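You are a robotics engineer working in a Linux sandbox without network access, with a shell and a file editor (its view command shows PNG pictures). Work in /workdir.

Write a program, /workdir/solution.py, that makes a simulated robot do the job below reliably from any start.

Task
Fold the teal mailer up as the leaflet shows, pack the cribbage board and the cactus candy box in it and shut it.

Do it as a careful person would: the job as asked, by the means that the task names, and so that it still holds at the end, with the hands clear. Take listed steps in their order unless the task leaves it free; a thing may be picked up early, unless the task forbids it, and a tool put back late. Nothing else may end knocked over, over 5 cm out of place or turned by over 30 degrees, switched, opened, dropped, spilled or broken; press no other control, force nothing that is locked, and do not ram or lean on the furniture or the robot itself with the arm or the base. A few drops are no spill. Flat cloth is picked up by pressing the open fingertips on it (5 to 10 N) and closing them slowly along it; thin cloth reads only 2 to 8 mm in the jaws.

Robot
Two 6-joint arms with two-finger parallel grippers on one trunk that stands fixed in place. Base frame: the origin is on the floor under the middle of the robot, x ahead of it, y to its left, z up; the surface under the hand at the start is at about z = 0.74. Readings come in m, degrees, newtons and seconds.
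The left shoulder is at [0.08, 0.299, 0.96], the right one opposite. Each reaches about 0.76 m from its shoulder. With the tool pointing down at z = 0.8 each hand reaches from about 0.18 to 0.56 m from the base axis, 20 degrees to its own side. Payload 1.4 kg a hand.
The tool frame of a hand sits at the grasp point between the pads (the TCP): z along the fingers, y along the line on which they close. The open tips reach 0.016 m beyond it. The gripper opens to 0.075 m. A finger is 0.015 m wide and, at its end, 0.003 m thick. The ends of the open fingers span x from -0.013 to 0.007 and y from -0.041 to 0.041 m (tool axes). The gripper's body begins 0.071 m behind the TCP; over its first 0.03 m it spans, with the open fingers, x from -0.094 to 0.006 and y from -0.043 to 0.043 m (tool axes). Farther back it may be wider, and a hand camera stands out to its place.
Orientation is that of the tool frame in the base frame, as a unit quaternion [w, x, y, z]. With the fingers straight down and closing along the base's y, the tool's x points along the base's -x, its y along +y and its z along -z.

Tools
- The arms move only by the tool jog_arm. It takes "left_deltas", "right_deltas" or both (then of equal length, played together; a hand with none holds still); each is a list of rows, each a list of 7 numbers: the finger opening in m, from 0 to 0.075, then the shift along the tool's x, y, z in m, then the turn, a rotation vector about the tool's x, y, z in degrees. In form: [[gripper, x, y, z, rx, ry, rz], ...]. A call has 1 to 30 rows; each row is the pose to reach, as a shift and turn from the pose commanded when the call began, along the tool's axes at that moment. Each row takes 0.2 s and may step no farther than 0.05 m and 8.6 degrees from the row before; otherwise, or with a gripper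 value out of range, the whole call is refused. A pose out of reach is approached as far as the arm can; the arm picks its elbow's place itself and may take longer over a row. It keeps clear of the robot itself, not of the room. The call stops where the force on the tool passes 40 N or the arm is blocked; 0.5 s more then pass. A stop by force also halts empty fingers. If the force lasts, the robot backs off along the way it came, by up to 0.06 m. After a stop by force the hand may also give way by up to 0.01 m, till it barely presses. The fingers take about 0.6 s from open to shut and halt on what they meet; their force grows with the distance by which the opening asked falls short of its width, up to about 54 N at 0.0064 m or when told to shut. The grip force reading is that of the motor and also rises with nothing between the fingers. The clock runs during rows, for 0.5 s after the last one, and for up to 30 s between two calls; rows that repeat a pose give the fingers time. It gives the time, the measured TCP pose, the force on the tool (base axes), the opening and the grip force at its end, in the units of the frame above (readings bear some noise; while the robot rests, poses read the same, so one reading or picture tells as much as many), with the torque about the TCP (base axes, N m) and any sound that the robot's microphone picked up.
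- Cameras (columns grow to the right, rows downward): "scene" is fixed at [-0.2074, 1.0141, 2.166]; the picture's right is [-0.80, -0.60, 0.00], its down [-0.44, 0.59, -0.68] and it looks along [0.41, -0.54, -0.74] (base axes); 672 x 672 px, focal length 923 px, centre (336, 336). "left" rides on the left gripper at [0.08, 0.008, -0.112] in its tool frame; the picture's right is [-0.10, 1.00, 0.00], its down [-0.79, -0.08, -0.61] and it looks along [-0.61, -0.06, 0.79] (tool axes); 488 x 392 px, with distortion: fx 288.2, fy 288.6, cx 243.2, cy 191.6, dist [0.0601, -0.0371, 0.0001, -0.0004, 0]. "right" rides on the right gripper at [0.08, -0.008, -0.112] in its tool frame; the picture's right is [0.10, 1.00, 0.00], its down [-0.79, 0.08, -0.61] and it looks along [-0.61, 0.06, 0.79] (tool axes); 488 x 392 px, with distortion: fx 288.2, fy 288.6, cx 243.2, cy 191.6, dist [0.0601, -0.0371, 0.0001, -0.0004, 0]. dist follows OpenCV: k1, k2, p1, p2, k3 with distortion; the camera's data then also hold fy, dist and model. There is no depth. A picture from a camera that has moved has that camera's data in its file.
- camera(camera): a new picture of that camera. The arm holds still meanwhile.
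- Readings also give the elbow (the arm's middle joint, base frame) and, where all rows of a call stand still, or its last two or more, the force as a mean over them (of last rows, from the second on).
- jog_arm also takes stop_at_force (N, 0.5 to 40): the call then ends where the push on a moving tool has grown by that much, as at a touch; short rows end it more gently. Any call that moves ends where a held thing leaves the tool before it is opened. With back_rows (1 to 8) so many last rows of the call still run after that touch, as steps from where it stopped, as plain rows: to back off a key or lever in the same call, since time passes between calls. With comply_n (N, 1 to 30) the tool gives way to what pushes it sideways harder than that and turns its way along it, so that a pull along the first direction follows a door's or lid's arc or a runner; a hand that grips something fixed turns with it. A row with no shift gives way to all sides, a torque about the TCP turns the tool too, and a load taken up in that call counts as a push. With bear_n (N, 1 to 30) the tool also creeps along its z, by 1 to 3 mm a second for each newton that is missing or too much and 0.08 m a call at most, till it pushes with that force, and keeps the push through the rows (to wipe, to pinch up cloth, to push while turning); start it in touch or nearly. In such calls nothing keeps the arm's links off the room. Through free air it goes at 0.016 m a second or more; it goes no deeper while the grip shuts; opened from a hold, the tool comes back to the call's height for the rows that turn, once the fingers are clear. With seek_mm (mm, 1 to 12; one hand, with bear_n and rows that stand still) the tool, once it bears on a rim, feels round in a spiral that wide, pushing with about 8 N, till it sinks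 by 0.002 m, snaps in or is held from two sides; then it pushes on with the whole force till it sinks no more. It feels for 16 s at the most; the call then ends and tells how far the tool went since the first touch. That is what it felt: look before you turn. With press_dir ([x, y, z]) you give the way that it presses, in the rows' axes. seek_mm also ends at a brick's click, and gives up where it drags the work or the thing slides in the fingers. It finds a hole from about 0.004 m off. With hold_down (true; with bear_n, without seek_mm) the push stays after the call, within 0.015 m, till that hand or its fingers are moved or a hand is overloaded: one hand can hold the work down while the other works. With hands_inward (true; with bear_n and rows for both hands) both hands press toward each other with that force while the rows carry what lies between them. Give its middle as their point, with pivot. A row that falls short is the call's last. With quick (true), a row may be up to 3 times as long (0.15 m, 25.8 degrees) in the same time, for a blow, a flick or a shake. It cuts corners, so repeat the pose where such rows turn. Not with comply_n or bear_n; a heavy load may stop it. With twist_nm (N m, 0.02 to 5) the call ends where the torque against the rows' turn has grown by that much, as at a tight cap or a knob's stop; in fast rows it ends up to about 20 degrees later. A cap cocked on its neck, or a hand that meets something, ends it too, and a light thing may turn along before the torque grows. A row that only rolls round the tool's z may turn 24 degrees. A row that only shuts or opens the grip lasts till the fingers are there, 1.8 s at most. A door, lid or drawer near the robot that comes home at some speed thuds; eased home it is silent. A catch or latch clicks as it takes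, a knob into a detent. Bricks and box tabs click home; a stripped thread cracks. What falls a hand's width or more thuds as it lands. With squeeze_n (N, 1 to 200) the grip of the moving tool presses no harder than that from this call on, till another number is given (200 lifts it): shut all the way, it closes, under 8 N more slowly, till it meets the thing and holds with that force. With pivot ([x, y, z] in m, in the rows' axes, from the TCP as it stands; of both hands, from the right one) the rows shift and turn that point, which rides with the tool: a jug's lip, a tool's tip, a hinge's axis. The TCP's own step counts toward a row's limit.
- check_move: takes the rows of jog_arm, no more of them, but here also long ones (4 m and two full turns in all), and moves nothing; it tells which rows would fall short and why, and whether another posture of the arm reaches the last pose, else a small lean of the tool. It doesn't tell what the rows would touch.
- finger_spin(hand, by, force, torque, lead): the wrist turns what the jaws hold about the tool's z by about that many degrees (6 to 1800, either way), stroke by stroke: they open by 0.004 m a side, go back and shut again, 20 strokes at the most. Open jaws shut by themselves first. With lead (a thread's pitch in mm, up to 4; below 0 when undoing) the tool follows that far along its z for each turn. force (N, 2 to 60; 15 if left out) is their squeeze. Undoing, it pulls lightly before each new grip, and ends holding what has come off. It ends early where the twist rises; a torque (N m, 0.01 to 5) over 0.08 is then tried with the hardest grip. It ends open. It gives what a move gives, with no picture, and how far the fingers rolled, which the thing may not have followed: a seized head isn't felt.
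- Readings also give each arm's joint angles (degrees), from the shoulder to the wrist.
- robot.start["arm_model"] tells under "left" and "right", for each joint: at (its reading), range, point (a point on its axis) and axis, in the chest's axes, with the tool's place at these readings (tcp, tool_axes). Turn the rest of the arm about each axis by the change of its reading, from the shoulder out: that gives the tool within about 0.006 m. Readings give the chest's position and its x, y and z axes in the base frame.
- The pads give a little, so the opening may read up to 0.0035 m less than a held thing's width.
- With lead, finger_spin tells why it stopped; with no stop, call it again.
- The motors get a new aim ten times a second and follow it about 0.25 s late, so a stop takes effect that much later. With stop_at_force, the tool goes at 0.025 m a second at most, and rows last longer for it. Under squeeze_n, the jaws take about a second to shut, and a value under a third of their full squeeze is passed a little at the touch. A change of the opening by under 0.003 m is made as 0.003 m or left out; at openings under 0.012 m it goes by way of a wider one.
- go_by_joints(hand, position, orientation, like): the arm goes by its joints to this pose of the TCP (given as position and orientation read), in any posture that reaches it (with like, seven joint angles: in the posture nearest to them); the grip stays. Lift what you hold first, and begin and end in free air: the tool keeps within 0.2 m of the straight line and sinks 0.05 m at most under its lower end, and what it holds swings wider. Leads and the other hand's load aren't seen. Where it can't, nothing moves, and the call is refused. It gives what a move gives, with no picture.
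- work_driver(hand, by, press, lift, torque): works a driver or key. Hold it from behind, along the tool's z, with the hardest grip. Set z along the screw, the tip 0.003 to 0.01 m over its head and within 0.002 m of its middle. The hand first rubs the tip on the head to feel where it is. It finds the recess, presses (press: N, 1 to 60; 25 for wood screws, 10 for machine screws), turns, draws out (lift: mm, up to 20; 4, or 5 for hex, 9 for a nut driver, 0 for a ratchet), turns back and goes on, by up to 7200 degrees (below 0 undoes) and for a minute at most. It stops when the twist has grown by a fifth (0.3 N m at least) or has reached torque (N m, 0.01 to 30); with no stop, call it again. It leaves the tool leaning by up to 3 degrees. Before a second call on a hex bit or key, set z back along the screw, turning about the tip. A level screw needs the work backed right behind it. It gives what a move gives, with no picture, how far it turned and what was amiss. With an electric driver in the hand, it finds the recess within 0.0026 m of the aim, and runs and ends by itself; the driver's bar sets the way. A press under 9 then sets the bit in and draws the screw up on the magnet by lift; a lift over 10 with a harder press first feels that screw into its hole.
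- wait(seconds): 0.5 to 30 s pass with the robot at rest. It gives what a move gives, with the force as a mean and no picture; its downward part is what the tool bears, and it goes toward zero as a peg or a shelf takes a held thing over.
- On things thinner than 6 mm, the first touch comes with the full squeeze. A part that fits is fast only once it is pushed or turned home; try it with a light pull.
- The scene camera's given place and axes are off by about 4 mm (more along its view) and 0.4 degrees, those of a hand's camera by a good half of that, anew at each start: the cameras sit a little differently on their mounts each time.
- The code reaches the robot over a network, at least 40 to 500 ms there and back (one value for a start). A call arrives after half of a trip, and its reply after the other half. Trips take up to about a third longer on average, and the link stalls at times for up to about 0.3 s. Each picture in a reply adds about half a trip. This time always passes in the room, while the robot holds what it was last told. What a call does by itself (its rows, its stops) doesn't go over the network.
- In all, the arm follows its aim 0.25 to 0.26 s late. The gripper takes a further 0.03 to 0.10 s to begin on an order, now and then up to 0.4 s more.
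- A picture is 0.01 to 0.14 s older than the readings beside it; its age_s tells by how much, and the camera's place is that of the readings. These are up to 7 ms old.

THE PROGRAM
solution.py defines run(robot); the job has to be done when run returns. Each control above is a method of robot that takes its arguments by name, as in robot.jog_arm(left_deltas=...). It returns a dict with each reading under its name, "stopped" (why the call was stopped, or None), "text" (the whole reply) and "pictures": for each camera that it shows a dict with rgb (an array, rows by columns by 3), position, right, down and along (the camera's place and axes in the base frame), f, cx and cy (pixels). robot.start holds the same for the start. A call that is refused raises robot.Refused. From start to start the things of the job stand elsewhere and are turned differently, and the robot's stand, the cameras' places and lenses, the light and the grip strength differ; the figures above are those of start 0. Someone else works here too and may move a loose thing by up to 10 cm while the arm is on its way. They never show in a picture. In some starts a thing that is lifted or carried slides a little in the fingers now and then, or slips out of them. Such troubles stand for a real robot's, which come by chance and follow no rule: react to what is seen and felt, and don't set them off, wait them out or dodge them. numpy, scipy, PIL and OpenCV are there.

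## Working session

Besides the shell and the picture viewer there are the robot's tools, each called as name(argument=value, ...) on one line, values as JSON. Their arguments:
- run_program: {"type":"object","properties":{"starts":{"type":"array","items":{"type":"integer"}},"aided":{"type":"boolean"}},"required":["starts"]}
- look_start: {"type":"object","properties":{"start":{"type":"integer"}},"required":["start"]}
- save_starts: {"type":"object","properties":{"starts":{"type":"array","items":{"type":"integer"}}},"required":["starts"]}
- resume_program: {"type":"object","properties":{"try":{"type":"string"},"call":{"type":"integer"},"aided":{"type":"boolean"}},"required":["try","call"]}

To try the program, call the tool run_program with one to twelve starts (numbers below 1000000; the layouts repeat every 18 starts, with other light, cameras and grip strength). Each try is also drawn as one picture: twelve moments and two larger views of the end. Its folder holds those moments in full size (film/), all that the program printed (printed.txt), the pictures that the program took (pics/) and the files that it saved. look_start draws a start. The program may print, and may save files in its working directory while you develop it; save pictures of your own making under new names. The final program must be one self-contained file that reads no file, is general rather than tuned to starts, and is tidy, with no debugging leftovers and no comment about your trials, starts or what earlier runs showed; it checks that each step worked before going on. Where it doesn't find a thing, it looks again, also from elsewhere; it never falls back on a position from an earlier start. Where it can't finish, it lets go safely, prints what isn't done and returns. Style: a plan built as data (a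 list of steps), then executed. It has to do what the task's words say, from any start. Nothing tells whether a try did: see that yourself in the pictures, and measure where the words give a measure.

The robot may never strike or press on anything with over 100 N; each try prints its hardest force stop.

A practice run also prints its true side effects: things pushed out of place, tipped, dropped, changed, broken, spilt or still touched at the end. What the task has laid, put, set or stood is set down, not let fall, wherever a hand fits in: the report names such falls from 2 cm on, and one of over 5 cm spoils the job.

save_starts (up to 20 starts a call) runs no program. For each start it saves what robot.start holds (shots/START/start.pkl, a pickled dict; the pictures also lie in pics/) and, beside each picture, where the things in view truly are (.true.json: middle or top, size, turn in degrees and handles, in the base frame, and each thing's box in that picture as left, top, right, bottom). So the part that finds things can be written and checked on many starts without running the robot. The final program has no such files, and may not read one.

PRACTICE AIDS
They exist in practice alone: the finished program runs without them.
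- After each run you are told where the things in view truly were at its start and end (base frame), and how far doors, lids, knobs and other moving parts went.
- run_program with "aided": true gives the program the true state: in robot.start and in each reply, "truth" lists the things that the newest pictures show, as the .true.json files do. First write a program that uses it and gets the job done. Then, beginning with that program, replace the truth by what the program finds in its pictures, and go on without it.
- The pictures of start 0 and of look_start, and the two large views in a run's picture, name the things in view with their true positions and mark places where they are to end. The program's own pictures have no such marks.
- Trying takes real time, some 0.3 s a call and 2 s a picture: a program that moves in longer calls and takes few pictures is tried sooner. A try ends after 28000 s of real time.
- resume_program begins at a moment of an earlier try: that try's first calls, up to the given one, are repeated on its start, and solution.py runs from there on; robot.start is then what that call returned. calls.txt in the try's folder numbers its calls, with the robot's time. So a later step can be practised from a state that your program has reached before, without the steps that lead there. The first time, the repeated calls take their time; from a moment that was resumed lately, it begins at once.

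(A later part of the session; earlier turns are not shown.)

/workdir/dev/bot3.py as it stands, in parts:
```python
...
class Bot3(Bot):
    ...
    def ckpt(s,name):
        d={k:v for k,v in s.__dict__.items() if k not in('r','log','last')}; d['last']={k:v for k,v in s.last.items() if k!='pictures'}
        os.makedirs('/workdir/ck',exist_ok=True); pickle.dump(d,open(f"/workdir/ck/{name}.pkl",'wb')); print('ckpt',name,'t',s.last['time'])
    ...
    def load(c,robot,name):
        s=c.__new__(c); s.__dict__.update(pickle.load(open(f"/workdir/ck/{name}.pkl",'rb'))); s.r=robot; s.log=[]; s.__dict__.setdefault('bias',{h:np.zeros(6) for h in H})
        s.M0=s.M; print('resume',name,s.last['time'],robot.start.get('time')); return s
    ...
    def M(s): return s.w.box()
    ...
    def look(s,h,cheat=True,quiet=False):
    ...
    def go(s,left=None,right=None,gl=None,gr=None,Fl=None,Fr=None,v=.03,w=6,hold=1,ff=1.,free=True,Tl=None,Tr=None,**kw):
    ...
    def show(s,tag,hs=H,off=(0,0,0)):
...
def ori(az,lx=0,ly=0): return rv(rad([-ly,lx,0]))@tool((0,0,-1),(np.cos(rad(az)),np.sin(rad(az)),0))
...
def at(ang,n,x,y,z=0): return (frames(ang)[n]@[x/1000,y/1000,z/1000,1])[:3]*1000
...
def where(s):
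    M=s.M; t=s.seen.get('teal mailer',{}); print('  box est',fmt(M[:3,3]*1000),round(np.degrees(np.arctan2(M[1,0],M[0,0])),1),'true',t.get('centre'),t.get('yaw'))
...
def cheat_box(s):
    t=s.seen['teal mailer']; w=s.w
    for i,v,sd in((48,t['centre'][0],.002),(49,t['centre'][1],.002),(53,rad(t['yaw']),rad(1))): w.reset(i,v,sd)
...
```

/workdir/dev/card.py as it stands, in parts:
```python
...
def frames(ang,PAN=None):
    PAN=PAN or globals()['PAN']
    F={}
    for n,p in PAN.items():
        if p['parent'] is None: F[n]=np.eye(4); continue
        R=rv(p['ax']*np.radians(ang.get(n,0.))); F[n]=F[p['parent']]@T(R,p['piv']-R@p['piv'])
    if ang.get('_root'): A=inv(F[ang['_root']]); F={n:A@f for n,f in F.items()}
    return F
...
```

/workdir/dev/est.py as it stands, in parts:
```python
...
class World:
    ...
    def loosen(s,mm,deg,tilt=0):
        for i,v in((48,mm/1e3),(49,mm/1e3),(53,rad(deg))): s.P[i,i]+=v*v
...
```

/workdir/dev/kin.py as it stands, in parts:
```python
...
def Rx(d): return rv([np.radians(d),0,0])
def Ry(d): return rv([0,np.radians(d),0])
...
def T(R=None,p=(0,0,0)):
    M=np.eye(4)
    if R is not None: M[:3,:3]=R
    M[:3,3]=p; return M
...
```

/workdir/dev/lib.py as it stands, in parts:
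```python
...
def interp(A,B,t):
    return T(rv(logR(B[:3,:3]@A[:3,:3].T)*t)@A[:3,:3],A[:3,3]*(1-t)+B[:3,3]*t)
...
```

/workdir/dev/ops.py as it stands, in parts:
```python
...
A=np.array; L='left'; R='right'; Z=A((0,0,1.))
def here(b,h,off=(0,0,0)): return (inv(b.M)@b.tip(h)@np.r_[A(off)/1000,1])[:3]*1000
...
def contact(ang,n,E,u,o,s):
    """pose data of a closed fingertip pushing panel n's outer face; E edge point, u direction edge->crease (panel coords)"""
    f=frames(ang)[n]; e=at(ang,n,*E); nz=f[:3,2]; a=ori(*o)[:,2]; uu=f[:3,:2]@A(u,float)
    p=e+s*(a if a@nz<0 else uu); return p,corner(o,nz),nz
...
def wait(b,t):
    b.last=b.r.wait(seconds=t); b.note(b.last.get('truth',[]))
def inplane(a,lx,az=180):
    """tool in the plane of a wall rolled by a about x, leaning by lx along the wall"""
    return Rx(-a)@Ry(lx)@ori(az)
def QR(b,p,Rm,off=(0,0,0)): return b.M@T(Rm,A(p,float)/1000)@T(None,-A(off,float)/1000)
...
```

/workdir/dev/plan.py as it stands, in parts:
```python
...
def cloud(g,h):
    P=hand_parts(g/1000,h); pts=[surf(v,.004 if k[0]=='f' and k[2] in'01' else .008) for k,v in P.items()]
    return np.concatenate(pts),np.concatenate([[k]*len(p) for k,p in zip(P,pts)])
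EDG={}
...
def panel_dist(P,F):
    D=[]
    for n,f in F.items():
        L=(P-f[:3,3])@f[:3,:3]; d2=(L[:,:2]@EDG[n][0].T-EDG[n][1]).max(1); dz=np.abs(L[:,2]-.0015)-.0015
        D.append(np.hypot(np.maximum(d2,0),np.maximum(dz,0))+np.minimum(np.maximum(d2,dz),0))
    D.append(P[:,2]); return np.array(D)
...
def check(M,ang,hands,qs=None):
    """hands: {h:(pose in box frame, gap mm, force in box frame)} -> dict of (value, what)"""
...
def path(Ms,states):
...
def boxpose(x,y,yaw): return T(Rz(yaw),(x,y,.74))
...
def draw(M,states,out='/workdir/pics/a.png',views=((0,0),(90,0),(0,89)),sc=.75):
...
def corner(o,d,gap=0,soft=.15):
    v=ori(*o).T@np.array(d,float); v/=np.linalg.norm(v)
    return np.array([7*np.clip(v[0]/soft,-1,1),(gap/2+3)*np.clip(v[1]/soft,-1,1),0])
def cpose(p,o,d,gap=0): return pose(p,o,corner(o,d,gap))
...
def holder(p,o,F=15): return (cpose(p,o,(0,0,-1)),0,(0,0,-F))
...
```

resume_program(try="041_start11", call=110, aided=true)

```text
start 11: the program ran to its end; ended at 224 s after 25 calls; force stops 0; side effects: none; picture: runs/045_start11/film.png
truly, at the start (base frame, m): teal mailer middle [0.408, 0.015, 0.741], turned -99.0 degrees; cribbage board middle [0.529, 0.264, 0.748], turned 51.0 degrees; teal mailer inside top [0.412, 0.014, 0.743], turned -99.0 degrees; cactus candy box middle [0.23, -0.163, 0.749], turned 91.0 degrees; teal mailer right front ear middle [0.31, -0.079, 0.741], turned to -0.0 degrees (shut 90.0, open 0.0); teal mailer right outer wall middle [0.389, -0.104, 0.741], turned to -0.0 degrees (shut 90.0, open 0.0); teal mailer right wall top middle [0.383, -0.138, 0.741], turned to -0.0 degrees (shut 90.0, open 0.0); teal mailer right inner wall middle [0.378, -0.172, 0.741], turned to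 -0.0 degrees (shut 90.0, open 0.0); teal mailer front wall middle [0.326, 0.028, 0.741], turned to 0.0 degrees (shut 90.0, open 0.0); teal mailer right back ear middle [0.471, -0.104, 0.741], turned to 0.0 degrees (shut 90.0, open 0.0); teal mailer back wall middle [0.49, 0.001, 0.741], turned to -0.0 degrees (shut 90.0, open 0.0); teal mailer left front ear middle [0.344, 0.134, 0.741], turned to -0.0 degrees (shut 90.0, open 0.0); teal mailer right lid wing middle [0.554, -0.11, 0.741], turned to 0.0 degrees (shut 90.0, open 0.0); teal mailer left outer wall middle [0.427, 0.133, 0.741], turned to -0.0 degrees (shut 90.0, open 0.0); teal mailer lid middle [0.57, -0.011, 0.741], turned to -0.0 degrees (shut 90.0, open 0.0); teal mailer left back ear middle [0.505, 0.108, 0.741], turned to 0.0 degrees (shut 90.0, open 0.0)
truly, at the end (base frame, m): teal mailer middle [0.367, 0.028, 0.743], turned -65.0 degrees; cribbage board middle [0.54, 0.249, 0.748], turned 16.0 degrees; teal mailer inside top [0.371, 0.029, 0.745], turned -65.0 degrees; cactus candy box middle [0.23, -0.163, 0.749], turned 91.0 degrees; teal mailer front wall middle [0.312, 0.002, 0.771], turned to 73.7 degrees (shut 90.0, open 0.0); teal mailer left lid wing middle [0.474, 0.187, 0.755], turned to 2.9 degrees (shut 90.0, open 0.0); teal mailer left back ear middle [0.396, 0.159, 0.747], turned to 1.1 degrees (shut 90.0, open 0.0); teal mailer right front ear middle [0.357, -0.096, 0.77], turned to -0.0 degrees (shut 90.0, open 0.0); teal mailer back wall middle [0.442, 0.063, 0.747], turned to 2.0 degrees (shut 90.0, open 0.0); teal mailer right outer wall middle [0.418, -0.081, 0.743], turned to 0.0 degrees (shut 90.0, open 0.0); teal mailer right back ear middle [0.486, -0.036, 0.747],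 turned to 1.2 degrees (shut 90.0, open 0.0); teal mailer right wall top middle [0.432, -0.113, 0.743], turned to 0.9 degrees (shut 90.0, open 0.0); teal mailer left front ear middle [0.266, 0.099, 0.77], turned to -1.1 degrees (shut 90.0, open 0.0); teal mailer left inner wall middle [0.288, 0.199, 0.743], turned to -0.0 degrees (shut 90.0, open 0.0); teal mailer left wall top middle [0.302, 0.168, 0.743], turned to 0.1 degrees (shut 90.0, open 0.0); teal mailer left outer wall middle [0.317, 0.136, 0.743], turned to 0.0 degrees (shut 90.0, open 0.0)
truly, parts that move: teal mailer right front ear turns from 90 (shut) to 0 (open) degrees: -0 at the start, -0 to -0 on the way, -0 at the end; teal mailer right outer wall turns from 90 (shut) to 0 (open) degrees: -0 at the start, -0 to 1.1 on the way, 0 at the end; teal mailer right wall top turns from 90 (shut) to 0 (open) degrees: -0 at the start, -0 to 1.1 on the way, 0.9 at the end; teal mailer right inner wall turns from 90 (shut) to 0 (open) degrees: -0 at the start, -0 to 1.2 on the way, 1.1 at the end; teal mailer front wall turns from 90 (shut) to 0 (open) degrees: 0 at the start, 0 to 74.2 on the way, 73.7 at the end; teal mailer right back ear turns from 90 (shut) to 0 (open) degrees: 0 at the start, 0 to 1.3 on the way, 1.2 at the end; teal mailer back wall turns from 90 (shut) to 0 (open) degrees: -0 at the start, -0 to 7.6 on the way, 2 at the end; teal mailer left front ear turns from 90 (shut) to 0 (open) degrees: -0 at the start, -1.1 to -0 on the way, -1.1 at the end
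resume f 176.6 176.9
press |l[-58.6 230.3 12.8] e[2.2 6.1 6.1] F[-1 0 1] |r[37.3 -29.9 -0.7] e[2.1 -6.7 -5.6] F[-1 -1 23] |M[11 -14 1] -1 t0 bw=6 fw=74 l=2 lfe=-1 llw=6 rbe=1 riw=1 row=1 rwt=1
25 14 |l[-52.9 194.9 82.8] e[1.6 -2.9 -3.8] F[-0 0 0] |M[11 -14 1] -1 t0 bw=6 fw=74 l=3 lbe=1 lfe=-1 llw=6 rbe=1 row=1 rwt=1
42 20 |l[-55.0 150.0 127.0] e[-0.2 -1.4 -2.7] F[1 1 1] |M[11 -14 1] -1 t0 bw=6 fw=74 l=3 lbe=1 lfe=-1 llw=6 rbe=1 row=1 rwt=1
58 16 |l[-62.9 100.5 132.1] e[-0.9 -8.1 -2.8] F[0 1 -1] |M[11 -14 1] -1 t0 bw=6 fw=74 l=3 lbe=1 lfe=-1 llw=6 rbe=1 riw=1 row=1 rwt=1
70 10 |l[-60.3 73.5 98.1] e[1.7 -7.2 -0.3] F[-1 -1 0] |M[11 -14 1] -1 t0 bw=6 fw=74 l=3 lbe=1 lfe=-1 llw=6 rbe=1 row=1 rwt=1
80 5 |l[-62.2 47.9 54.5] e[-0.2 -14.0 -0.5] F[1 -1 1] |M[11 -14 1] -1 t0 bw=6 fw=74 l=3 lbe=1 lfe=-1 llw=6 rbe=1 row=1 rwt=1
100 0 |l[-64.6 27.4 49.6] e[-2.6 -16.6 -5.9] F[-0 1 1] |M[11 -14 1] -1 t0 bw=6 fw=74 lbe=1 lfe=-1 llw=6 rbe=1 row=1 rwt=1
120 -10 |l[-68.4 5.1 38.4] e[-6.4 -22.0 -11.5] F[-0 2 -1] |M[11 -14 1] -1 t0 bw=6 fw=74 lbe=1 lfe=-1 llw=6 rbe=1 row=1 rwt=1
135 -20 |l[-69.9 -1.5 28.7] e[-7.9 -17.7 -13.3] F[-0 1 -0] |M[11 -14 1] -1 t0 bw=6 fw=74 lbe=1 lfe=-1 llw=6 rbe=1 row=1 rwt=1
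150 -30 |l[-70.4 -6.3 17.6] e[-8.4 -14.0 -14.0] F[1 1 1] |M[11 -14 1] -1 t0 bw=6 fw=74 lbe=1 lfe=-1 llw=6 rbe=1 row=1 rwt=1
held |l[-67.4 -0.2 17.9] e[-8.6 -14.6 -15.1] F[-0 0 -1] |r[37.8 -29.7 -0.8] e[2.6 -6.5 -5.7] F[0 0 24] |M[11 -14 1] -1 t0 bw=6 fw=74 lbe=1 lfe=-1 llw=6 rbe=1 row=1 rwt=1
back |l[-65.3 72.5 46.6] e[1.1 -0.6 -0.9] F[-0 -1 1] |r[38.0 -29.6 -0.7] e[2.8 -6.5 -5.7] F[-0 -1 24] |M[11 -14 1] -1 t0 bw=6 fw=74 l=3 lbe=1 llw=6 rbe=1 row=1 rwt=1
free |l[-153.2 109.0 69.1] e[-3.2 -1.0 -0.9] F[1 -1 0] |r[42.6 -33.7 89.3] e[0.6 0.3 -0.7] F[-1 1 -0] |M[19 -40 3] -0 t2 bw=2 fw=74 lbe=1 lfe=-1 llw=3 rbe=1 rwt=1
ckpt g t 223.5
```

```bash
cd /workdir; cat >> dev/ops.py <<'EOF'
def park(b,h,c,yaw,to,toyaw):
    G=lambda p,y,z:T(ori(y),(p[0],p[1],.74+z)); k='g'+h[0]
    b.go(**{h:G(c,yaw,.10),k:.075}); b.go(**{h:G(c,yaw,.004)}); b.go(**{k:.03},hold=3); b.go(**{h:[G(c,yaw,.06),G(to,toyaw,.06),G(to,toyaw,.005)]}); b.go(**{k:.075},hold=3); b.go(**{h:G(to,toyaw,.10)})
def grasp_front(b,h,x,az,depth=22,lx=0):
    a=np.clip(b.ang['fw']-90,-25,0); c=A((x,-51.5,1.5)); G=lambda d:QR(b,c,inplane(a,lx,az),(0,0,d)); k='g'+h[0]
    b.go(**{h:G(80),k:.03}); b.look(h,quiet=1); b.go(**{h:G(depth)}); b.go(**{k:0},hold=3); b.show('grasp',[h])
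def rolled(b,G,r):
    piv=A((88*np.sign(r),0,0))/1000; return b.M@T(Ry(r),piv-Ry(r)@piv)@inv(b.M)@G
def backwall(b):
    Q=b.Q; o=(290,-57,-18); cc=corner(o,(0,0,-1))
    b.go(left=Q((-190,215,70),o,cc),gl=0); b.look(L,quiet=1)
    grasp_front(b,R,30,0); g=b.des[R]
    b.go(right=rolled(b,g,11),left=Q((-110,228,30),o,cc),w=3); b.show('tilt',[R])
    b.go(left=[Q((-95,228,4),o,cc),Q((-48,228,4),o,cc)],v=.015); b.show('under',[L],cc)
    b.go(right=rolled(b,g,1),w=3); oR=(0,0,-2); c=A((0,-18,0)); b.at[R]=c/1000
    b.go(right=Q((30,-33,14),oR,c),gr=.03,hold=2); b.show('rel',[R],c); b.go(right=Q((30,-33,3),oR,c),v=.006,hold=0,free=False); b.go(Fr=(0,0,-22),hold=0); b.show('press',[R],c); b.cam(L)
    S=[(6,3,'e'),(25,12,'e'),(42,18,'e'),(58,16,195),(70,10,150),(80,5,103),(100,0,103),(120,-10,103),(135,-20,103),(150,-30,103)]
    for k,(w,l,y) in enumerate(S):
        if not k: continue
        ang=dict(bw=w,l=l); t=min(1,k/4); o=A((290,-57,-18))*(1-t)+A((262,-51,16))*t
        if y=='e': p,c,nz=contact(ang,'tf',(-72.6,224),(1,0),o,26); F=.5
        else: n='l' if y>114 else 'bw'; nz=frames(ang)[n][:3,2]; p=at(ang,n,-60,y); c=corner(o,nz); F=1 if k<5 else 2 if k<7 else 3
        b.at[L]=np.zeros(3); b.go(left=Q(p+3*Z,o,c),Fl=F*nz,v=.012); b.show(f'{w} {l}',[L],c)
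        if k in(6,9): b.cam(L); b.cam('scene')
    wait(b,12); b.show('held')
    for w in(120,100,75):
        ang=dict(bw=w); nz=frames(ang)['bw'][:3,2]; b.go(left=Q(at(ang,'bw',-66,103),o,corner(o,nz)),Fl=(0,0,0),v=.012,hold=0)
    b.show('back'); b.go(left=Q((-150,110,70),o)); p=here(b,R); b.go(right=Q(p+[0,-4,10],oR),Fr=(0,0,0),gr=.04); b.go(right=Q(p+[0,-12,85],oR)); b.show('free'); b.cam('scene')
EOF
cat > solution.py <<'EOF'
import sys; sys.path.insert(0,'/workdir/dev')
from ops import *
@guarded
def run(robot):
    b=Bot3.load(robot,'e'); Q=b.Q
    park(b,L,(.51,.288),22+180,(.33,.45),180); b.ckpt('e2')
    backwall(b); b.ckpt('g')
EOF
```

```text
(no output)
```

resume_program(try="041_start11", call=89, aided=true)

```text
start 11: the program ran to its end; ended at 222 s after 40 calls; force stops 0; side effects: none; picture: runs/046_start11/film.png
truly, at the start (base frame, m): teal mailer middle [0.408, 0.015, 0.741], turned -99.0 degrees; cribbage board middle [0.529, 0.264, 0.748], turned 51.0 degrees; teal mailer inside top [0.412, 0.014, 0.743], turned -99.0 degrees; cactus candy box middle [0.23, -0.163, 0.749], turned 91.0 degrees; teal mailer right front ear middle [0.31, -0.079, 0.741], turned to -0.0 degrees (shut 90.0, open 0.0); teal mailer right outer wall middle [0.389, -0.104, 0.741], turned to -0.0 degrees (shut 90.0, open 0.0); teal mailer right wall top middle [0.383, -0.138, 0.741], turned to -0.0 degrees (shut 90.0, open 0.0); teal mailer right inner wall middle [0.378, -0.172, 0.741], turned to -0.0 degrees (shut 90.0, open 0.0); teal mailer front wall middle [0.326, 0.028, 0.741], turned to 0.0 degrees (shut 90.0, open 0.0); teal mailer right back ear middle [0.471, -0.104, 0.741], turned to 0.0 degrees (shut 90.0, open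 0.0); teal mailer back wall middle [0.49, 0.001, 0.741], turned to -0.0 degrees (shut 90.0, open 0.0); teal mailer left front ear middle [0.344, 0.134, 0.741], turned to -0.0 degrees (shut 90.0, open 0.0); teal mailer right lid wing middle [0.554, -0.11, 0.741], turned to 0.0 degrees (shut 90.0, open 0.0); teal mailer left outer wall middle [0.427, 0.133, 0.741], turned to -0.0 degrees (shut 90.0, open 0.0); teal mailer lid middle [0.57, -0.011, 0.741], turned to -0.0 degrees (shut 90.0, open 0.0); teal mailer left back ear middle [0.505, 0.108, 0.741], turned to 0.0 degrees (shut 90.0, open 0.0)
truly, at the end (base frame, m): teal mailer middle [0.396, 0.057, 0.741], turned -61.0 degrees; cribbage board middle [0.328, 0.453, 0.748], turned 0.0 degrees; teal mailer inside top [0.399, 0.059, 0.743], turned -61.0 degrees; cactus candy box middle [0.23, -0.163, 0.749], turned 91.0 degrees; teal mailer left lid wing middle [0.456, 0.204, 0.828], turned to 1.1 degrees (shut 90.0, open 0.0); teal mailer front wall middle [0.343, 0.028, 0.771], turned to 74.0 degrees (shut 90.0, open 0.0); teal mailer left back ear middle [0.406, 0.185, 0.765], turned to 1.2 degrees (shut 90.0, open 0.0); teal mailer right front ear middle [0.395, -0.066, 0.77], turned to -0.2 degrees (shut 90.0, open 0.0); teal mailer left wall top middle [0.322, 0.193, 0.742], turned to 0.1 degrees (shut 90.0, open 0.0); teal mailer left inner wall middle [0.305, 0.223, 0.743], turned to -0.0 degrees (shut 90.0, open 0.0); teal mailer left outer wall middle [0.338, 0.162, 0.742], turned to 0.7 degrees (shut 90.0, open 0.0); teal mailer left front ear middle [0.291, 0.122, 0.77], turned to -1.1 degrees (shut 90.0, open 0.0); teal mailer lid middle [0.505, 0.117, 0.828], turned to -0.1 degrees (shut 90.0,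 open 0.0); teal mailer right outer wall middle [0.454, -0.048, 0.742], turned to 0.7 degrees (shut 90.0, open 0.0); teal mailer back wall middle [0.459, 0.092, 0.766], turned to 50.0 degrees (shut 90.0, open 0.0); teal mailer tuck flap middle [0.549, 0.141, 0.887], turned to -0.5 degrees (shut 90.0, open 0.0)
truly, parts that move: teal mailer right front ear turns from 90 (shut) to 0 (open) degrees: -0 at the start, -0.2 to 0.1 on the way, -0.2 at the end; teal mailer right outer wall turns from 90 (shut) to 0 (open) degrees: -0 at the start, -0 to 2.7 on the way, 0.7 at the end; teal mailer right wall top turns from 90 (shut) to 0 (open) degrees: -0 at the start, -0 to 5.2 on the way, 1.1 at the end; teal mailer right inner wall turns from 90 (shut) to 0 (open) degrees: -0 at the start, -0.1 to -0 on the way, -0.1 at the end; teal mailer front wall turns from 90 (shut) to 0 (open) degrees: 0 at the start, 0 to 77.6 on the way, 74 at the end; teal mailer right back ear turns from 90 (shut) to 0 (open) degrees: 0 at the start, 0 to 1.4 on the way, 1.3 at the end; teal mailer back wall turns from 90 (shut) to 0 (open) degrees: -0 at the start, -0.3 to 100.5 on the way, 50 at the end; teal mailer left front ear turns from 90 (shut) to 0 (open) degrees: -0 at the start, -1.2 to -0 on the way, -1.1 at the end
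resume e 151.7 151.8
ckpt e2 t 164.6
grasp |r[28.4 -54.3 26.2] e[-1.6 3.2 3.6] F[-1 -1 0] g2.2/54 |M[-0 4 2] 1 t0 fw=74 lbe=1 lfe=-1
tilt |r[37.4 -52.4 41.0] e[2.0 5.1 7.6] F[-2 0 4] g2.2/53 |M[5 7 21] 1 t9 fw=73 lbe=1 lfe=-1 rbe=1 row=3 rwt=5
under |l[-50.2 230.9 3.4] e[-2.2 2.9 -0.6] F[-1 -0 2] |M[6 6 21] 1 t9 fw=73 lbe=1 lfe=-1 rbe=1 row=3 rwt=5
rel |r[30.0 -33.1 15.6] e[-0.0 -0.1 1.6] F[-0 -2 1] g30.2/0 |M[7 6 5] -1 t4 bw=1 fw=74 lbe=1 lfe=-1 rbe=1 row=1 rwt=1
press |r[29.4 -35.7 -0.4] e[-0.6 -2.7 -3.4] F[-0 -1 24] g30.2/0 |M[7 6 1] -1 t0 bw=6 fw=74 l=4 lbe=1 lfe=-1 rbe=1 row=1 rwt=1
25 12 |l[-56.3 204.9 71.5] e[-5.0 4.3 -9.9] F[0 1 -2] |M[7 6 6] -1 t5 bw=14 fw=74 l=9 lbe=1 lfe=-1 llw=1 low=1 rbe=1 row=1 rwt=1
42 18 |l[-57.6 163.6 117.2] e[-6.0 8.8 -8.3] F[0 3 -0] |M[7 6 2] -1 t0 bw=42 fw=74 l=11 lbe=1 lfe=-1 llw=1 low=1 rbe=1 row=1 rwt=1
58 16 |l[-57.8 115.0 140.3] e[2.2 6.5 5.4] F[-0 3 1] |M[7 6 1] -1 t0 bw=64 fw=74 l=9 lbe=1 lfe=-1 llw=1 low=1 rbe=1 row=1 rwt=1
70 10 |l[-60.2 87.4 102.7] e[-0.2 6.7 4.3] F[0 0 1] |M[7 6 1] -1 t0 bw=73 fw=74 l=6 lbe=1 lfe=-1 llw=1 low=1 rbe=1 row=1 rwt=1
80 5 |l[-60.4 67.0 58.0] e[-0.4 5.0 3.0] F[-1 3 0] |M[7 6 1] -1 t0 bw=83 fw=74 lbe=1 lfe=-1 llw=1 low=1 rbe=1 row=1
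100 0 |l[-59.4 54.3 52.8] e[0.6 10.3 -2.6] F[0 3 1] |M[7 6 1] -1 t0 bw=96 fw=74 lbe=1 lfe=-1 llw=1 low=1 rbe=1 row=1
   warn rarm=-19(tf)
120 -10 |l[-58.0 50.4 46.3] e[2.0 23.3 -3.5] F[2 7 1] |M[7 6 1] -1 t0 bw=100 fw=74 l=-6 lbe=1 lfe=-1 llw=1 low=1 rbe=1 row=1
135 -20 |l[-56.8 50.0 37.3] e[3.2 33.8 -4.7] F[1 7 1] |M[7 5 1] -0 t0 bw=100 fw=74 l=-7 lbe=1 lfe=-1 llw=1 low=1 rbe=1 row=1
   warn rarm=-18(tf)
150 -30 |l[-57.1 48.6 25.1] e[2.9 40.9 -6.5] F[0 7 2] |M[6 3 1] 1 t0 bw=98 fw=74 l=-5 lbe=1 lfe=-1 llw=1 low=1 rbe=1 row=1
held |l[-55.3 50.5 26.0] e[1.5 36.1 -7.1] F[-1 7 1] |r[30.8 -59.1 -1.0] e[0.8 -8.1 -3.4] F[-2 -1 25] g30.0/0 |M[5 -1 1] 3 t0 bw=96 fw=74 l=-4 lbe=1 lfe=-1 llw=1 low=1 rbe=1 row=1
   warn rarm=-12(tf)
   warn rarm=-11(tf)
back |l[-67.8 65.8 46.3] e[-1.4 -7.3 -1.2] F[-0 1 -1] |r[30.8 -59.1 -1.0] e[0.8 -8.1 -3.4] F[-1 -1 23] g30.0/0 |M[5 -1 1] 4 t0 bw=79 fw=74 l=-1 lbe=1 lfe=-1 llw=1 low=1 rbe=1 row=1
free |l[-149.0 103.6 70.6] e[1.0 -6.4 0.6] F[1 -1 -0] |r[29.7 -74.1 86.0] e[-1.2 -2.8 2.1] F[0 -1 -1] g40.0/0 |M[5 -1 1] 4 t0 bw=50 fw=74 lbe=1 lfe=-1 llw=1
ckpt g t 221.4
```

```bash
cd /workdir
cat > /tmp/e.py <<'EOF'
import sys; sys.path.insert(0,'/workdir/dev')
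from plan import *
import itertools
M=boxpose(.39,.06,-65); c,lab=cloud(0,'right'); far=np.linalg.norm(c,axis=1)>.02; c=c[far][::2]
def clear(P,fw):
    if panel_dist(P,{k:v for k,v in frames(dict(fw=fw)).items() if k in('fw','rfe','base','row','riw')}).min()<.004: return 0
    y=P[:,1]-.0515; z=P[:,2]-.0015; r=np.hypot(y,z); th=np.degrees(np.arctan2(z,y)); xy=np.c_[P[:,0],r+.0515]
    d=np.min([(xy@EDG[n][0].T-EDG[n][1]).max(1) for n in('bw','l','tf','rbe','rlw')],0); k=d<.004
    return (th[k]-np.degrees(.004/r[k])).min() if k.any() else 180
for fw in(84,59,40):
  for x in(60,72,84):
    res=[]
    for az,lx,ly,y in itertools.product(range(0,360,15),range(0,66,5),range(-50,20,10),(-40,-30,-20,-10)):
        if np.hypot(lx,ly)<30 or np.hypot(lx,ly)>64: continue
        G=cpose((x,y,3),(az,lx,ly),(0,0,-1)); res.append((round(clear(c@G[:3,:3].T+G[:3,3],fw)),az,lx,ly,y))
    res.sort(reverse=True); print(fw,x); n=0
    for l,az,lx,ly,y in res:
        r=check(M,dict(fw=fw),dict(right=holder((x,y,3),(az,lx,ly),20)))
        if r['rjoint'][0]>3 and r['rshelf'][0]>15: print('  ',l,az,lx,ly,y,{k:round(v[0]) for k,v in r.items()},flush=True); n+=1
        if n>2: break
EOF
time OMP_NUM_THREADS=1 python3 /tmp/e.py
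```

```text
84 60
   110 255 55 -30 -10 {'rcard': 6, 'rpen': 0, 'rjoint': 34, 'rflex': 11, 'rshelf': 152, 'rarm': 75}
   107 15 50 0 -20 {'rcard': 5, 'rpen': 0, 'rjoint': 17, 'rflex': 12, 'rshelf': 182, 'rarm': 86}
   107 15 35 -10 -10 {'rcard': 5, 'rpen': 0, 'rjoint': 27, 'rflex': 16, 'rshelf': 147, 'rarm': 100}
84 72
   119 255 55 -30 -10 {'rcard': 6, 'rpen': 0, 'rjoint': 33, 'rflex': 10, 'rshelf': 157, 'rarm': 85}
   117 255 55 -20 -20 {'rcard': 8, 'rpen': 0, 'rjoint': 32, 'rflex': 8, 'rshelf': 165, 'rarm': 82}
   112 240 50 -20 -10 {'rcard': 2, 'rpen': 0, 'rjoint': 37, 'rflex': 8, 'rshelf': 155, 'rarm': 80}
84 84
   139 270 60 -10 -40 {'rcard': 4, 'rpen': 0, 'rjoint': 27, 'rflex': 7, 'rshelf': 196, 'rarm': 65}
   137 255 55 -30 -20 {'rcard': 5, 'rpen': 0, 'rjoint': 32, 'rflex': 10, 'rshelf': 155, 'rarm': 91}
   132 270 60 -20 -20 {'rcard': 6, 'rpen': 0, 'rjoint': 27, 'rflex': 8, 'rshelf': 191, 'rarm': 81}
59 60
   124 180 0 -30 -20 {'rcard': 5, 'rpen': 0, 'rjoint': 16, 'rflex': 10, 'rshelf': 87, 'rarm': 94}
   124 0 0 -30 -20 {'rcard': 5, 'rpen': 0, 'rjoint': 51, 'rflex': 14, 'rshelf': 78, 'rarm': 91}
   123 15 25 -20 -30 {'rcard': 4, 'rpen': 0, 'rjoint': 33, 'rflex': 12, 'rshelf': 96, 'rarm': 106}
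59 72
   129 255 60 -20 -30 {'rcard': 4, 'rpen': 0, 'rjoint': 27, 'rflex': 7, 'rshelf': 165, 'rarm': 70}
   124 195 35 -20 -30 {'rcard': 3, 'rpen': 0, 'rjoint': 39, 'rflex': 10, 'rshelf': 134, 'rarm': 94}
   124 180 0 -30 -20 {'rcard': 5, 'rpen': 0, 'rjoint': 18, 'rflex': 10, 'rshelf': 90, 'rarm': 94}
59 84
   144 255 60 -20 -30 {'rcard': 4, 'rpen': 0, 'rjoint': 26, 'rflex': 7, 'rshelf': 171, 'rarm': 67}
   142 270 60 -20 -40 {'rcard': 7, 'rpen': 0, 'rjoint': 27, 'rflex': 8, 'rshelf': 175, 'rarm': 80}
   140 270 60 -20 -30 {'rcard': 6, 'rpen': 0, 'rjoint': 27, 'rflex': 8, 'rshelf': 183, 'rarm': 80}
40 60
   132 15 25 -30 -40 {'rcard': 5, 'rpen': 0, 'rjoint': 36, 'rflex': 7, 'rshelf': 65, 'rarm': 109}
   132 15 20 -30 -40 {'rcard': 7, 'rpen': 0, 'rjoint': 36, 'rflex': 8, 'rshelf': 62, 'rarm': 110}
   131 195 25 -30 -40 {'rcard': 5, 'rpen': 0, 'rjoint': 33, 'rflex': 11, 'rshelf': 78, 'rarm': 99}
40 72
   133 15 25 -30 -40 {'rcard': 5, 'rpen': 0, 'rjoint': 34, 'rflex': 8, 'rshelf': 69, 'rarm': 109}
   132 195 25 -30 -40 {'rcard': 5, 'rpen': 0, 'rjoint': 35, 'rflex': 12, 'rshelf': 83, 'rarm': 103}
   132 15 20 -30 -40 {'rcard': 8, 'rpen': 0, 'rjoint': 34, 'rflex': 8, 'rshelf': 66, 'rarm': 110}
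40 84
   149 255 60 -20 -40 {'rcard': 5, 'rpen': 0, 'rjoint': 26, 'rflex': 7, 'rshelf': 163, 'rarm': 67}
   144 255 60 -20 -30 {'rcard': 4, 'rpen': 0, 'rjoint': 26, 'rflex': 7, 'rshelf': 171, 'rarm': 67}
   142 270 60 -20 -40 {'rcard': 8, 'rpen': 0, 'rjoint': 27, 'rflex': 8, 'rshelf': 175, 'rarm': 80}
real	0m46.284s
user	0m46.138s
sys	0m0.060s
```

```bash
cd /workdir
cat > /tmp/e.py <<'EOF'
import sys; sys.path.insert(0,'/workdir/dev')
from plan import *
def G(s,th,x,s0,lean,g=3):
    R=Rx(th-90)@Ry(s*lean)@ori(0 if s<0 else 180)
    return T(R,at(dict(bw=th),'bw',s*x,51.5+s0,1.5)/1000)
for h,s in(('left',-1),('right',1)):
  for pose_ in((.39,.06,-65),(.35,.05,-65),(.36,.05,-90),(.40,.0,-90),(.40,.0,-75),(.35,0.05,-45),(.36,.1,-110)):
    M=boxpose(*pose_); o=[]
    for th in(55,65,90,120,142):
        r=check(M,dict(fw=84,bw=th),{h:(G(s,th,108,36,32),30 if th<70 else 11,(0,0,0))})
        o.append(f"{th}:j{r[h[0]+'joint'][0]:.0f}{r[h[0]+'joint'][1]} s{r[h[0]+'shelf'][0]:.0f} a{r[h[0]+'arm'][0]:.0f}")
    print(h[0],pose_,' | '.join(o))
for x,s0,lean in((108,36,32),(108,40,30),(112,36,28),(104,36,34),(112,30,28)):
    print(x,s0,lean,[check(M,dict(fw=84,bw=th),{'left':(G(-1,th,x,s0,lean),11,(0,0,0))})['lcard'] for th in(90,142)])
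draw(M,[(dict(fw=84,bw=th),{'left':(G(-1,th,108,36,32),3,0)}) for th in(60,90,142)])
EOF
OMP_NUM_THREADS=1 python3 /tmp/e.py
```

```text
l (0.39, 0.06, -65) 55:j8J6 s199 a68 | 65:j5J6 s188 a65 | 90:j-2J6 s153 a61 | 120:j-8J6 s40 a59 | 142:j-137J4 s-38 a61
l (0.35, 0.05, -65) 55:j7J6 s160 a67 | 65:j4J6 s148 a64 | 90:j-11J6 s116 a58 | 120:j-23J6 s11 a56 | 142:j-226J3 s-42 a51
l (0.36, 0.05, -90) 55:j5J4 s253 a56 | 65:j21J4 s258 a82 | 90:j26J6 s228 a82 | 120:j26J6 s117 a82 | 142:j9J4 s38 a82
l (0.4, 0.0, -90) 55:j-142J3 s174 a90 | 65:j15J4 s255 a77 | 90:j18J6 s258 a76 | 120:j18J6 s149 a75 | 142:j16J4 s75 a77
l (0.4, 0.0, -75) 55:j7J6 s249 a67 | 65:j5J6 s238 a65 | 90:j0J6 s200 a61 | 120:j0J6 s83 a61 | 142:j-4J4 s14 a65
l (0.35, 0.05, -45) 55:j-66J6 s81 a48 | 65:j-85J6 s70 a45 | 90:j-122J6 s40 a41 | 120:j-152J3 s0 a32 | 142:j-233J6 s-42 a38
l (0.36, 0.1, -110) 55:j-140J3 s177 a95 | 65:j-131J3 s213 a102 | 90:j31J4 s275 a89 | 120:j46J5 s185 a82 | 142:j35J5 s131 a72
r (0.39, 0.06, -65) 55:j-131J3 s162 a68 | 65:j-95J3 s164 a72 | 90:j24J4 s236 a87 | 120:j36J6 s226 a85 | 142:j35J6 s174 a83
r (0.35, 0.05, -65) 55:j-120J3 s161 a73 | 65:j-84J3 s163 a83 | 90:j35J6 s261 a87 | 120:j36J6 s186 a85 | 142:j34J6 s134 a83
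r (0.36, 0.05, -90) 55:j11J4 s246 a65 | 65:j12J6 s258 a71 | 90:j8J6 s227 a68 | 120:j8J6 s106 a68 | 142:j8J4 s35 a71
r (0.4, 0.0, -90) 55:j-142J3 s174 a90 | 65:j15J4 s255 a77 | 90:j18J6 s258 a76 | 120:j18J6 s149 a75 | 142:j16J4 s75 a77
r (0.4, 0.0, -75) 55:j-119J3 s172 a74 | 65:j-80J3 s173 a84 | 90:j34J6 s270 a87 | 120:j34J6 s214 a85 | 142:j33J6 s146 a83
r (0.35, 0.05, -45) 55:j-158J3 s151 a60 | 65:j-124J3 s154 a63 | 90:j-44J3 s160 a85 | 120:j47J5 s228 a82 | 142:j37J5 s190 a73
r (0.36, 0.1, -110) 55:j-69J6 s190 a47 | 65:j-81J6 s178 a45 | 90:j-94J6 s128 a44 | 120:j-85J6 s34 a45 | 142:j-55J6 s-26 a50
108 36 32 [(np.float64(11.368268665810087), 'f-0/lbe'), (np.float64(4.535385516962191), 'rail/table')]
108 40 30 [(np.float64(8.001637204911157), 'f-2/llw'), (np.float64(6.255445218928396), 'f+2/lfe')]
112 36 28 [(np.float64(10.327793292986772), 'cam/tf'), (np.float64(8.819827669056888), 'f+2/lfe')]
104 36 34 [(np.float64(10.27698037881329), 'f-0/lbe'), (np.float64(1.3819376804684087), 'f+2/liw')]
112 30 28 [(np.float64(10.112595067905858), 'f-0/lbe'), (np.float64(6.208962823634145), 'rail/table')]
```

View /workdir/pics/a.png

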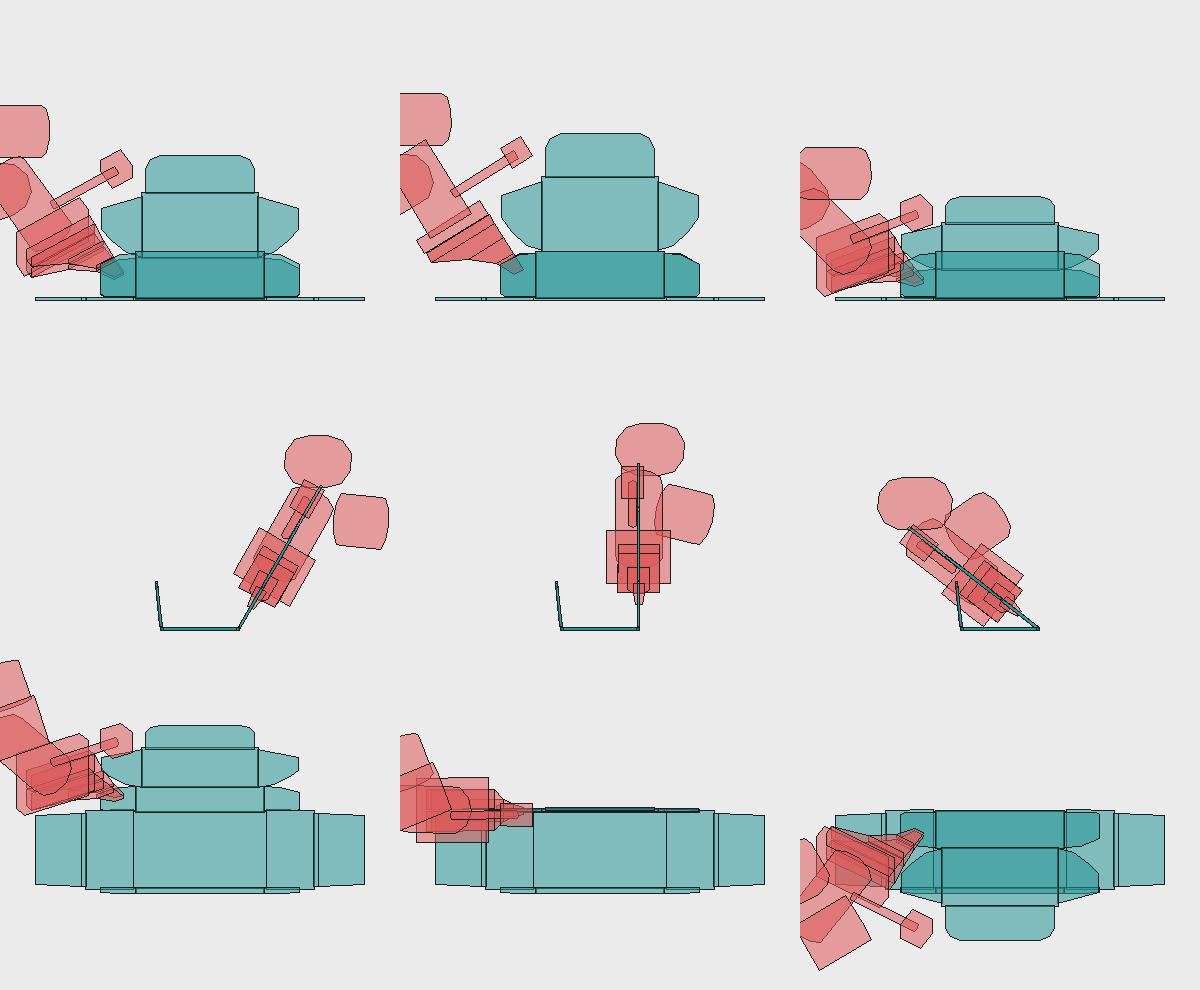

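```bash
cd /workdir; tail -1 runs/046_start11/calls.txt; cat >> dev/ops.py <<'EOF'
def setbox(b,Mt,mm=6,deg=3):
    w=b.w; w.x[48:50]=Mt[:2,3]; w.x[53]=np.arctan2(Mt[1,0],Mt[0,0]); w.loosen(mm,deg)
def overbend_back(b,h,Mt,top=143,t=12):
    s=-1 if h==L else 1; k='g'+h[0]
    E=lambda th,d=0:T(Rx(th-90)@Ry(s*30)@ori(0 if s<0 else 180),at(dict(bw=th),'bw',s*109,51.5+37,1.5)/1000)@T(None,(0,0,-d/1000))
    th=b.ang['bw']; tw=lambda G:T(Rz(s*6)@Rx(6)@G[:3,:3],G[:3,3])
    b.go(**{h:b.M@tw(E(th,55)),k:.03}); b.look(h); b.go(**{h:b.M@tw(E(th))},v=.015); b.show('at',[h]); b.cam(h); b.go(**{k:0},hold=3); b.show('grasp',[h])
    M0=b.M; Mt=Mt.copy(); Mt[2,3]=M0[2,3]
    b.go(**{h:[interp(M0,Mt,u)@E(th+6+(95-th-6)*u) for u in(.25,.5,.75,1)]},w=4,v=.012); setbox(b,Mt,0,0); b.M0=b.M; b.show('moved',[h])
    for a in(120,132,top):
        b.go(**{h:[b.M@E(a-6),b.M@E(a)]},w=4); b.show(f'a{a}',[h])
    b.cam('scene'); wait(b,t); b.show('held',[h])
    b.go(**{h:[b.M@E(a) for a in(130,115,100,85)]},w=4); b.show('back',[h]); b.go(**{k:.03},hold=2); b.go(**{h:b.M@E(85,70)}); b.show('free',[h]); b.w.loosen(6,3); b.look(h); b.where()
EOF
cat > solution.py <<'EOF'
import sys; sys.path.insert(0,'/workdir/dev')
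from ops import *
@guarded
def run(robot):
    b=Bot3.load(robot,'g'); Q=b.Q; b.cheat_box()
    b.go(right=Q((60,-110,130),(0,0,0))); b.go(right=T(ori(130),(.30,-.2,.88)))
    overbend_back(b,L,boxpose(.38,.02,-90)); b.cam('scene'); b.ckpt('h')
EOF
```

```text
129 221.5 s camera
```

resume_program(try="046_start11", call=129, aided=true)

```text
start 11: the program ran to its end; ended at 269 s after 18 calls; force stops 0; side effects: none; picture: runs/047_start11/film.png
truly, at the start (base frame, m): teal mailer middle [0.408, 0.015, 0.741], turned -99.0 degrees; cribbage board middle [0.529, 0.264, 0.748], turned 51.0 degrees; teal mailer inside top [0.412, 0.014, 0.743], turned -99.0 degrees; cactus candy box middle [0.23, -0.163, 0.749], turned 91.0 degrees; teal mailer right front ear middle [0.31, -0.079, 0.741], turned to -0.0 degrees (shut 90.0, open 0.0); teal mailer right outer wall middle [0.389, -0.104, 0.741], turned to -0.0 degrees (shut 90.0, open 0.0); teal mailer right wall top middle [0.383, -0.138, 0.741], turned to -0.0 degrees (shut 90.0, open 0.0); teal mailer right inner wall middle [0.378, -0.172, 0.741], turned to -0.0 degrees (shut 90.0, open 0.0); teal mailer front wall middle [0.326, 0.028, 0.741], turned to 0.0 degrees (shut 90.0, open 0.0); teal mailer right back ear middle [0.471, -0.104, 0.741], turned to 0.0 degrees (shut 90.0, open 0.0); teal mailer back wall middle [0.49, 0.001, 0.741], turned to -0.0 degrees (shut 90.0, open 0.0); teal mailer left front ear middle [0.344, 0.134, 0.741], turned to -0.0 degrees (shut 90.0, open 0.0); teal mailer right lid wing middle [0.554, -0.11, 0.741], turned to 0.0 degrees (shut 90.0, open 0.0); teal mailer left outer wall middle [0.427, 0.133, 0.741], turned to -0.0 degrees (shut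 90.0, open 0.0); teal mailer lid middle [0.57, -0.011, 0.741], turned to -0.0 degrees (shut 90.0, open 0.0); teal mailer left back ear middle [0.505, 0.108, 0.741], turned to 0.0 degrees (shut 90.0, open 0.0)
truly, at the end (base frame, m): teal mailer middle [0.367, 0.019, 0.741], turned -91.0 degrees; cribbage board middle [0.328, 0.453, 0.748], turned 0.0 degrees; cactus candy box middle [0.23, -0.163, 0.749], turned 91.0 degrees; teal mailer left lid wing middle [0.437, 0.118, 0.853], turned to 1.1 degrees (shut 90.0, open 0.0); teal mailer left back ear middle [0.425, 0.126, 0.771], turned to 0.7 degrees (shut 90.0, open 0.0); teal mailer left wall top middle [0.369, 0.174, 0.742], turned to 1.2 degrees (shut 90.0, open 0.0); teal mailer left inner wall middle [0.37, 0.208, 0.744], turned to 0.9 degrees (shut 90.0, open 0.0); teal mailer left outer wall middle [0.369, 0.139, 0.742], turned to 0.7 degrees (shut 90.0, open 0.0); teal mailer lid middle [0.436, 0.018, 0.853], turned to 0.0 degrees (shut 90.0, open 0.0); teal mailer left front ear middle [0.308, 0.128, 0.77], turned to -0.9 degrees (shut 90.0, open 0.0); teal mailer right inner wall middle [0.364, -0.17, 0.744], turned to 0.5 degrees (shut 90.0, open 0.0); teal mailer back wall middle [0.423, 0.018, 0.773], turned to 80.9 degrees (shut 90.0, open 0.0); teal mailer right front ear middle [0.305, -0.087, 0.77], turned to -0.2 degrees (shut 90.0, open 0.0); teal mailer right wall top middle [0.364, -0.136, 0.743], turned to 1.0 degrees (shut 90.0, open 0.0); teal mailer right lid wing middle [0.434, -0.082, 0.853], turned to 1.0 degrees (shut 90.0, open 0.0); teal mailer right outer wall middle [0.365, -0.101, 0.742], turned to 0.8 degrees (shut 90.0, open 0.0)
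truly, parts that move: teal mailer right front ear turns from 90 (shut) to 0 (open) degrees: -0 at the start, -0.2 to 0.1 on the way, -0.2 at the end; teal mailer right outer wall turns from 90 (shut) to 0 (open) degrees: -0 at the start, -0 to 2.7 on the way, 0.8 at the end; teal mailer right wall top turns from 90 (shut) to 0 (open) degrees: -0 at the start, -0 to 5.2 on the way, 1 at the end; teal mailer right inner wall turns from 90 (shut) to 0 (open) degrees: -0 at the start, -0.1 to 0.7 on the way, 0.5 at the end; teal mailer front wall turns from 90 (shut) to 0 (open) degrees: 0 at the start, 0 to 77.6 on the way, 73.6 at the end; teal mailer right back ear turns from 90 (shut) to 0 (open) degrees: 0 at the start, 0 to 1.4 on the way, 1.3 at the end; teal mailer back wall turns from 90 (shut) to 0 (open) degrees: -0 at the start, -0.3 to 139 on the way, 80.9 at the end; teal mailer left front ear turns from 90 (shut) to 0 (open) degrees: -0 at the start, -1.2 to -0 on the way, -0.9 at the end
resume g 221.4 221.5
  look18 l 124/150 chi9 [-0.8 -0.6 -1.0] 
at |l[-109.5 73.7 29.3] e[-0.5 -1.6 -0.5] F[-0 0 0] g30.0/0 |M[5 -1 1] 4 t0 bw=50 fw=74 lbe=1 lfe=-1 llw=1 rbe=1
grasp |l[-109.0 72.8 29.1] e[-0.0 -2.4 -0.7] F[-1 0 0] g2.2/53 |M[5 -1 3] 5 t1 bw=55 fw=74 lbe=-5 lfe=-1 llw=1 low=1 rbe=1
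moved |l[-109.0 41.8 36.7] e[-0.0 -6.5 -1.7] F[-2 0 3] g2.2/53 |M[9 -0 9] 8 t4 bw=91 fw=74 lbe=-7 lfe=-1 llw=1 low=3 lwt=1 rwt=1
a120 |l[-105.9 36.4 39.3] e[3.1 3.4 5.7] F[0 -0 2] g2.2/53 |M[7 -1 15] 0 t6 bw=118 fw=74 lbe=-2 lfe=-1 liw=1 llw=1 low=3 lwt=2 rlw=1
a132 |l[-108.8 29.6 31.8] e[0.2 2.8 2.8] F[0 1 2] g2.2/53 |M[3 -2 12] 0 t5 bw=132 fw=74 lbe=-3 lfe=-1 liw=1 llw=1 low=3 lwt=2 rlw=1
a143 |l[-108.6 24.3 33.0] e[0.4 2.3 9.2] F[-2 -3 7] g2.5/53 |M[3 -5 17] -1 t7 bw=139 fw=74 lbe=-4 lfe=-1 liw=1 llw=1 low=3 lwt=3 rlw=1
held |l[-108.3 24.2 33.0] e[0.7 2.3 9.3] F[-1 -1 7] g2.5/53 |M[4 -5 17] -1 t7 bw=139 fw=74 lbe=-4 lfe=-1 liw=1 llw=1 low=3 lwt=3 rlw=1
back |l[-110.3 48.0 36.7] e[-1.3 -6.7 -1.7] F[0 -2 0] g2.2/53 |M[1 -14 7] -1 t3 bw=83 fw=74 lfe=-1 liw=1 llw=1 low=2 lwt=1 rwt=1
free |l[-144.6 57.6 90.9] e[-0.6 -2.4 -7.8] F[1 -0 -0] g30.2/0 |M[1 -13 1] -1 t0 bw=81 lfe=-1 liw=1 llw=1 lwt=1 rwt=1
  look19 l 99/122 chi4 [-0.4 8.8 0.4] 
  box est [369.9 20.4 740.0] -90.6 true [0.367, 0.019, 0.741] -91.0
ckpt h t 268.2
```

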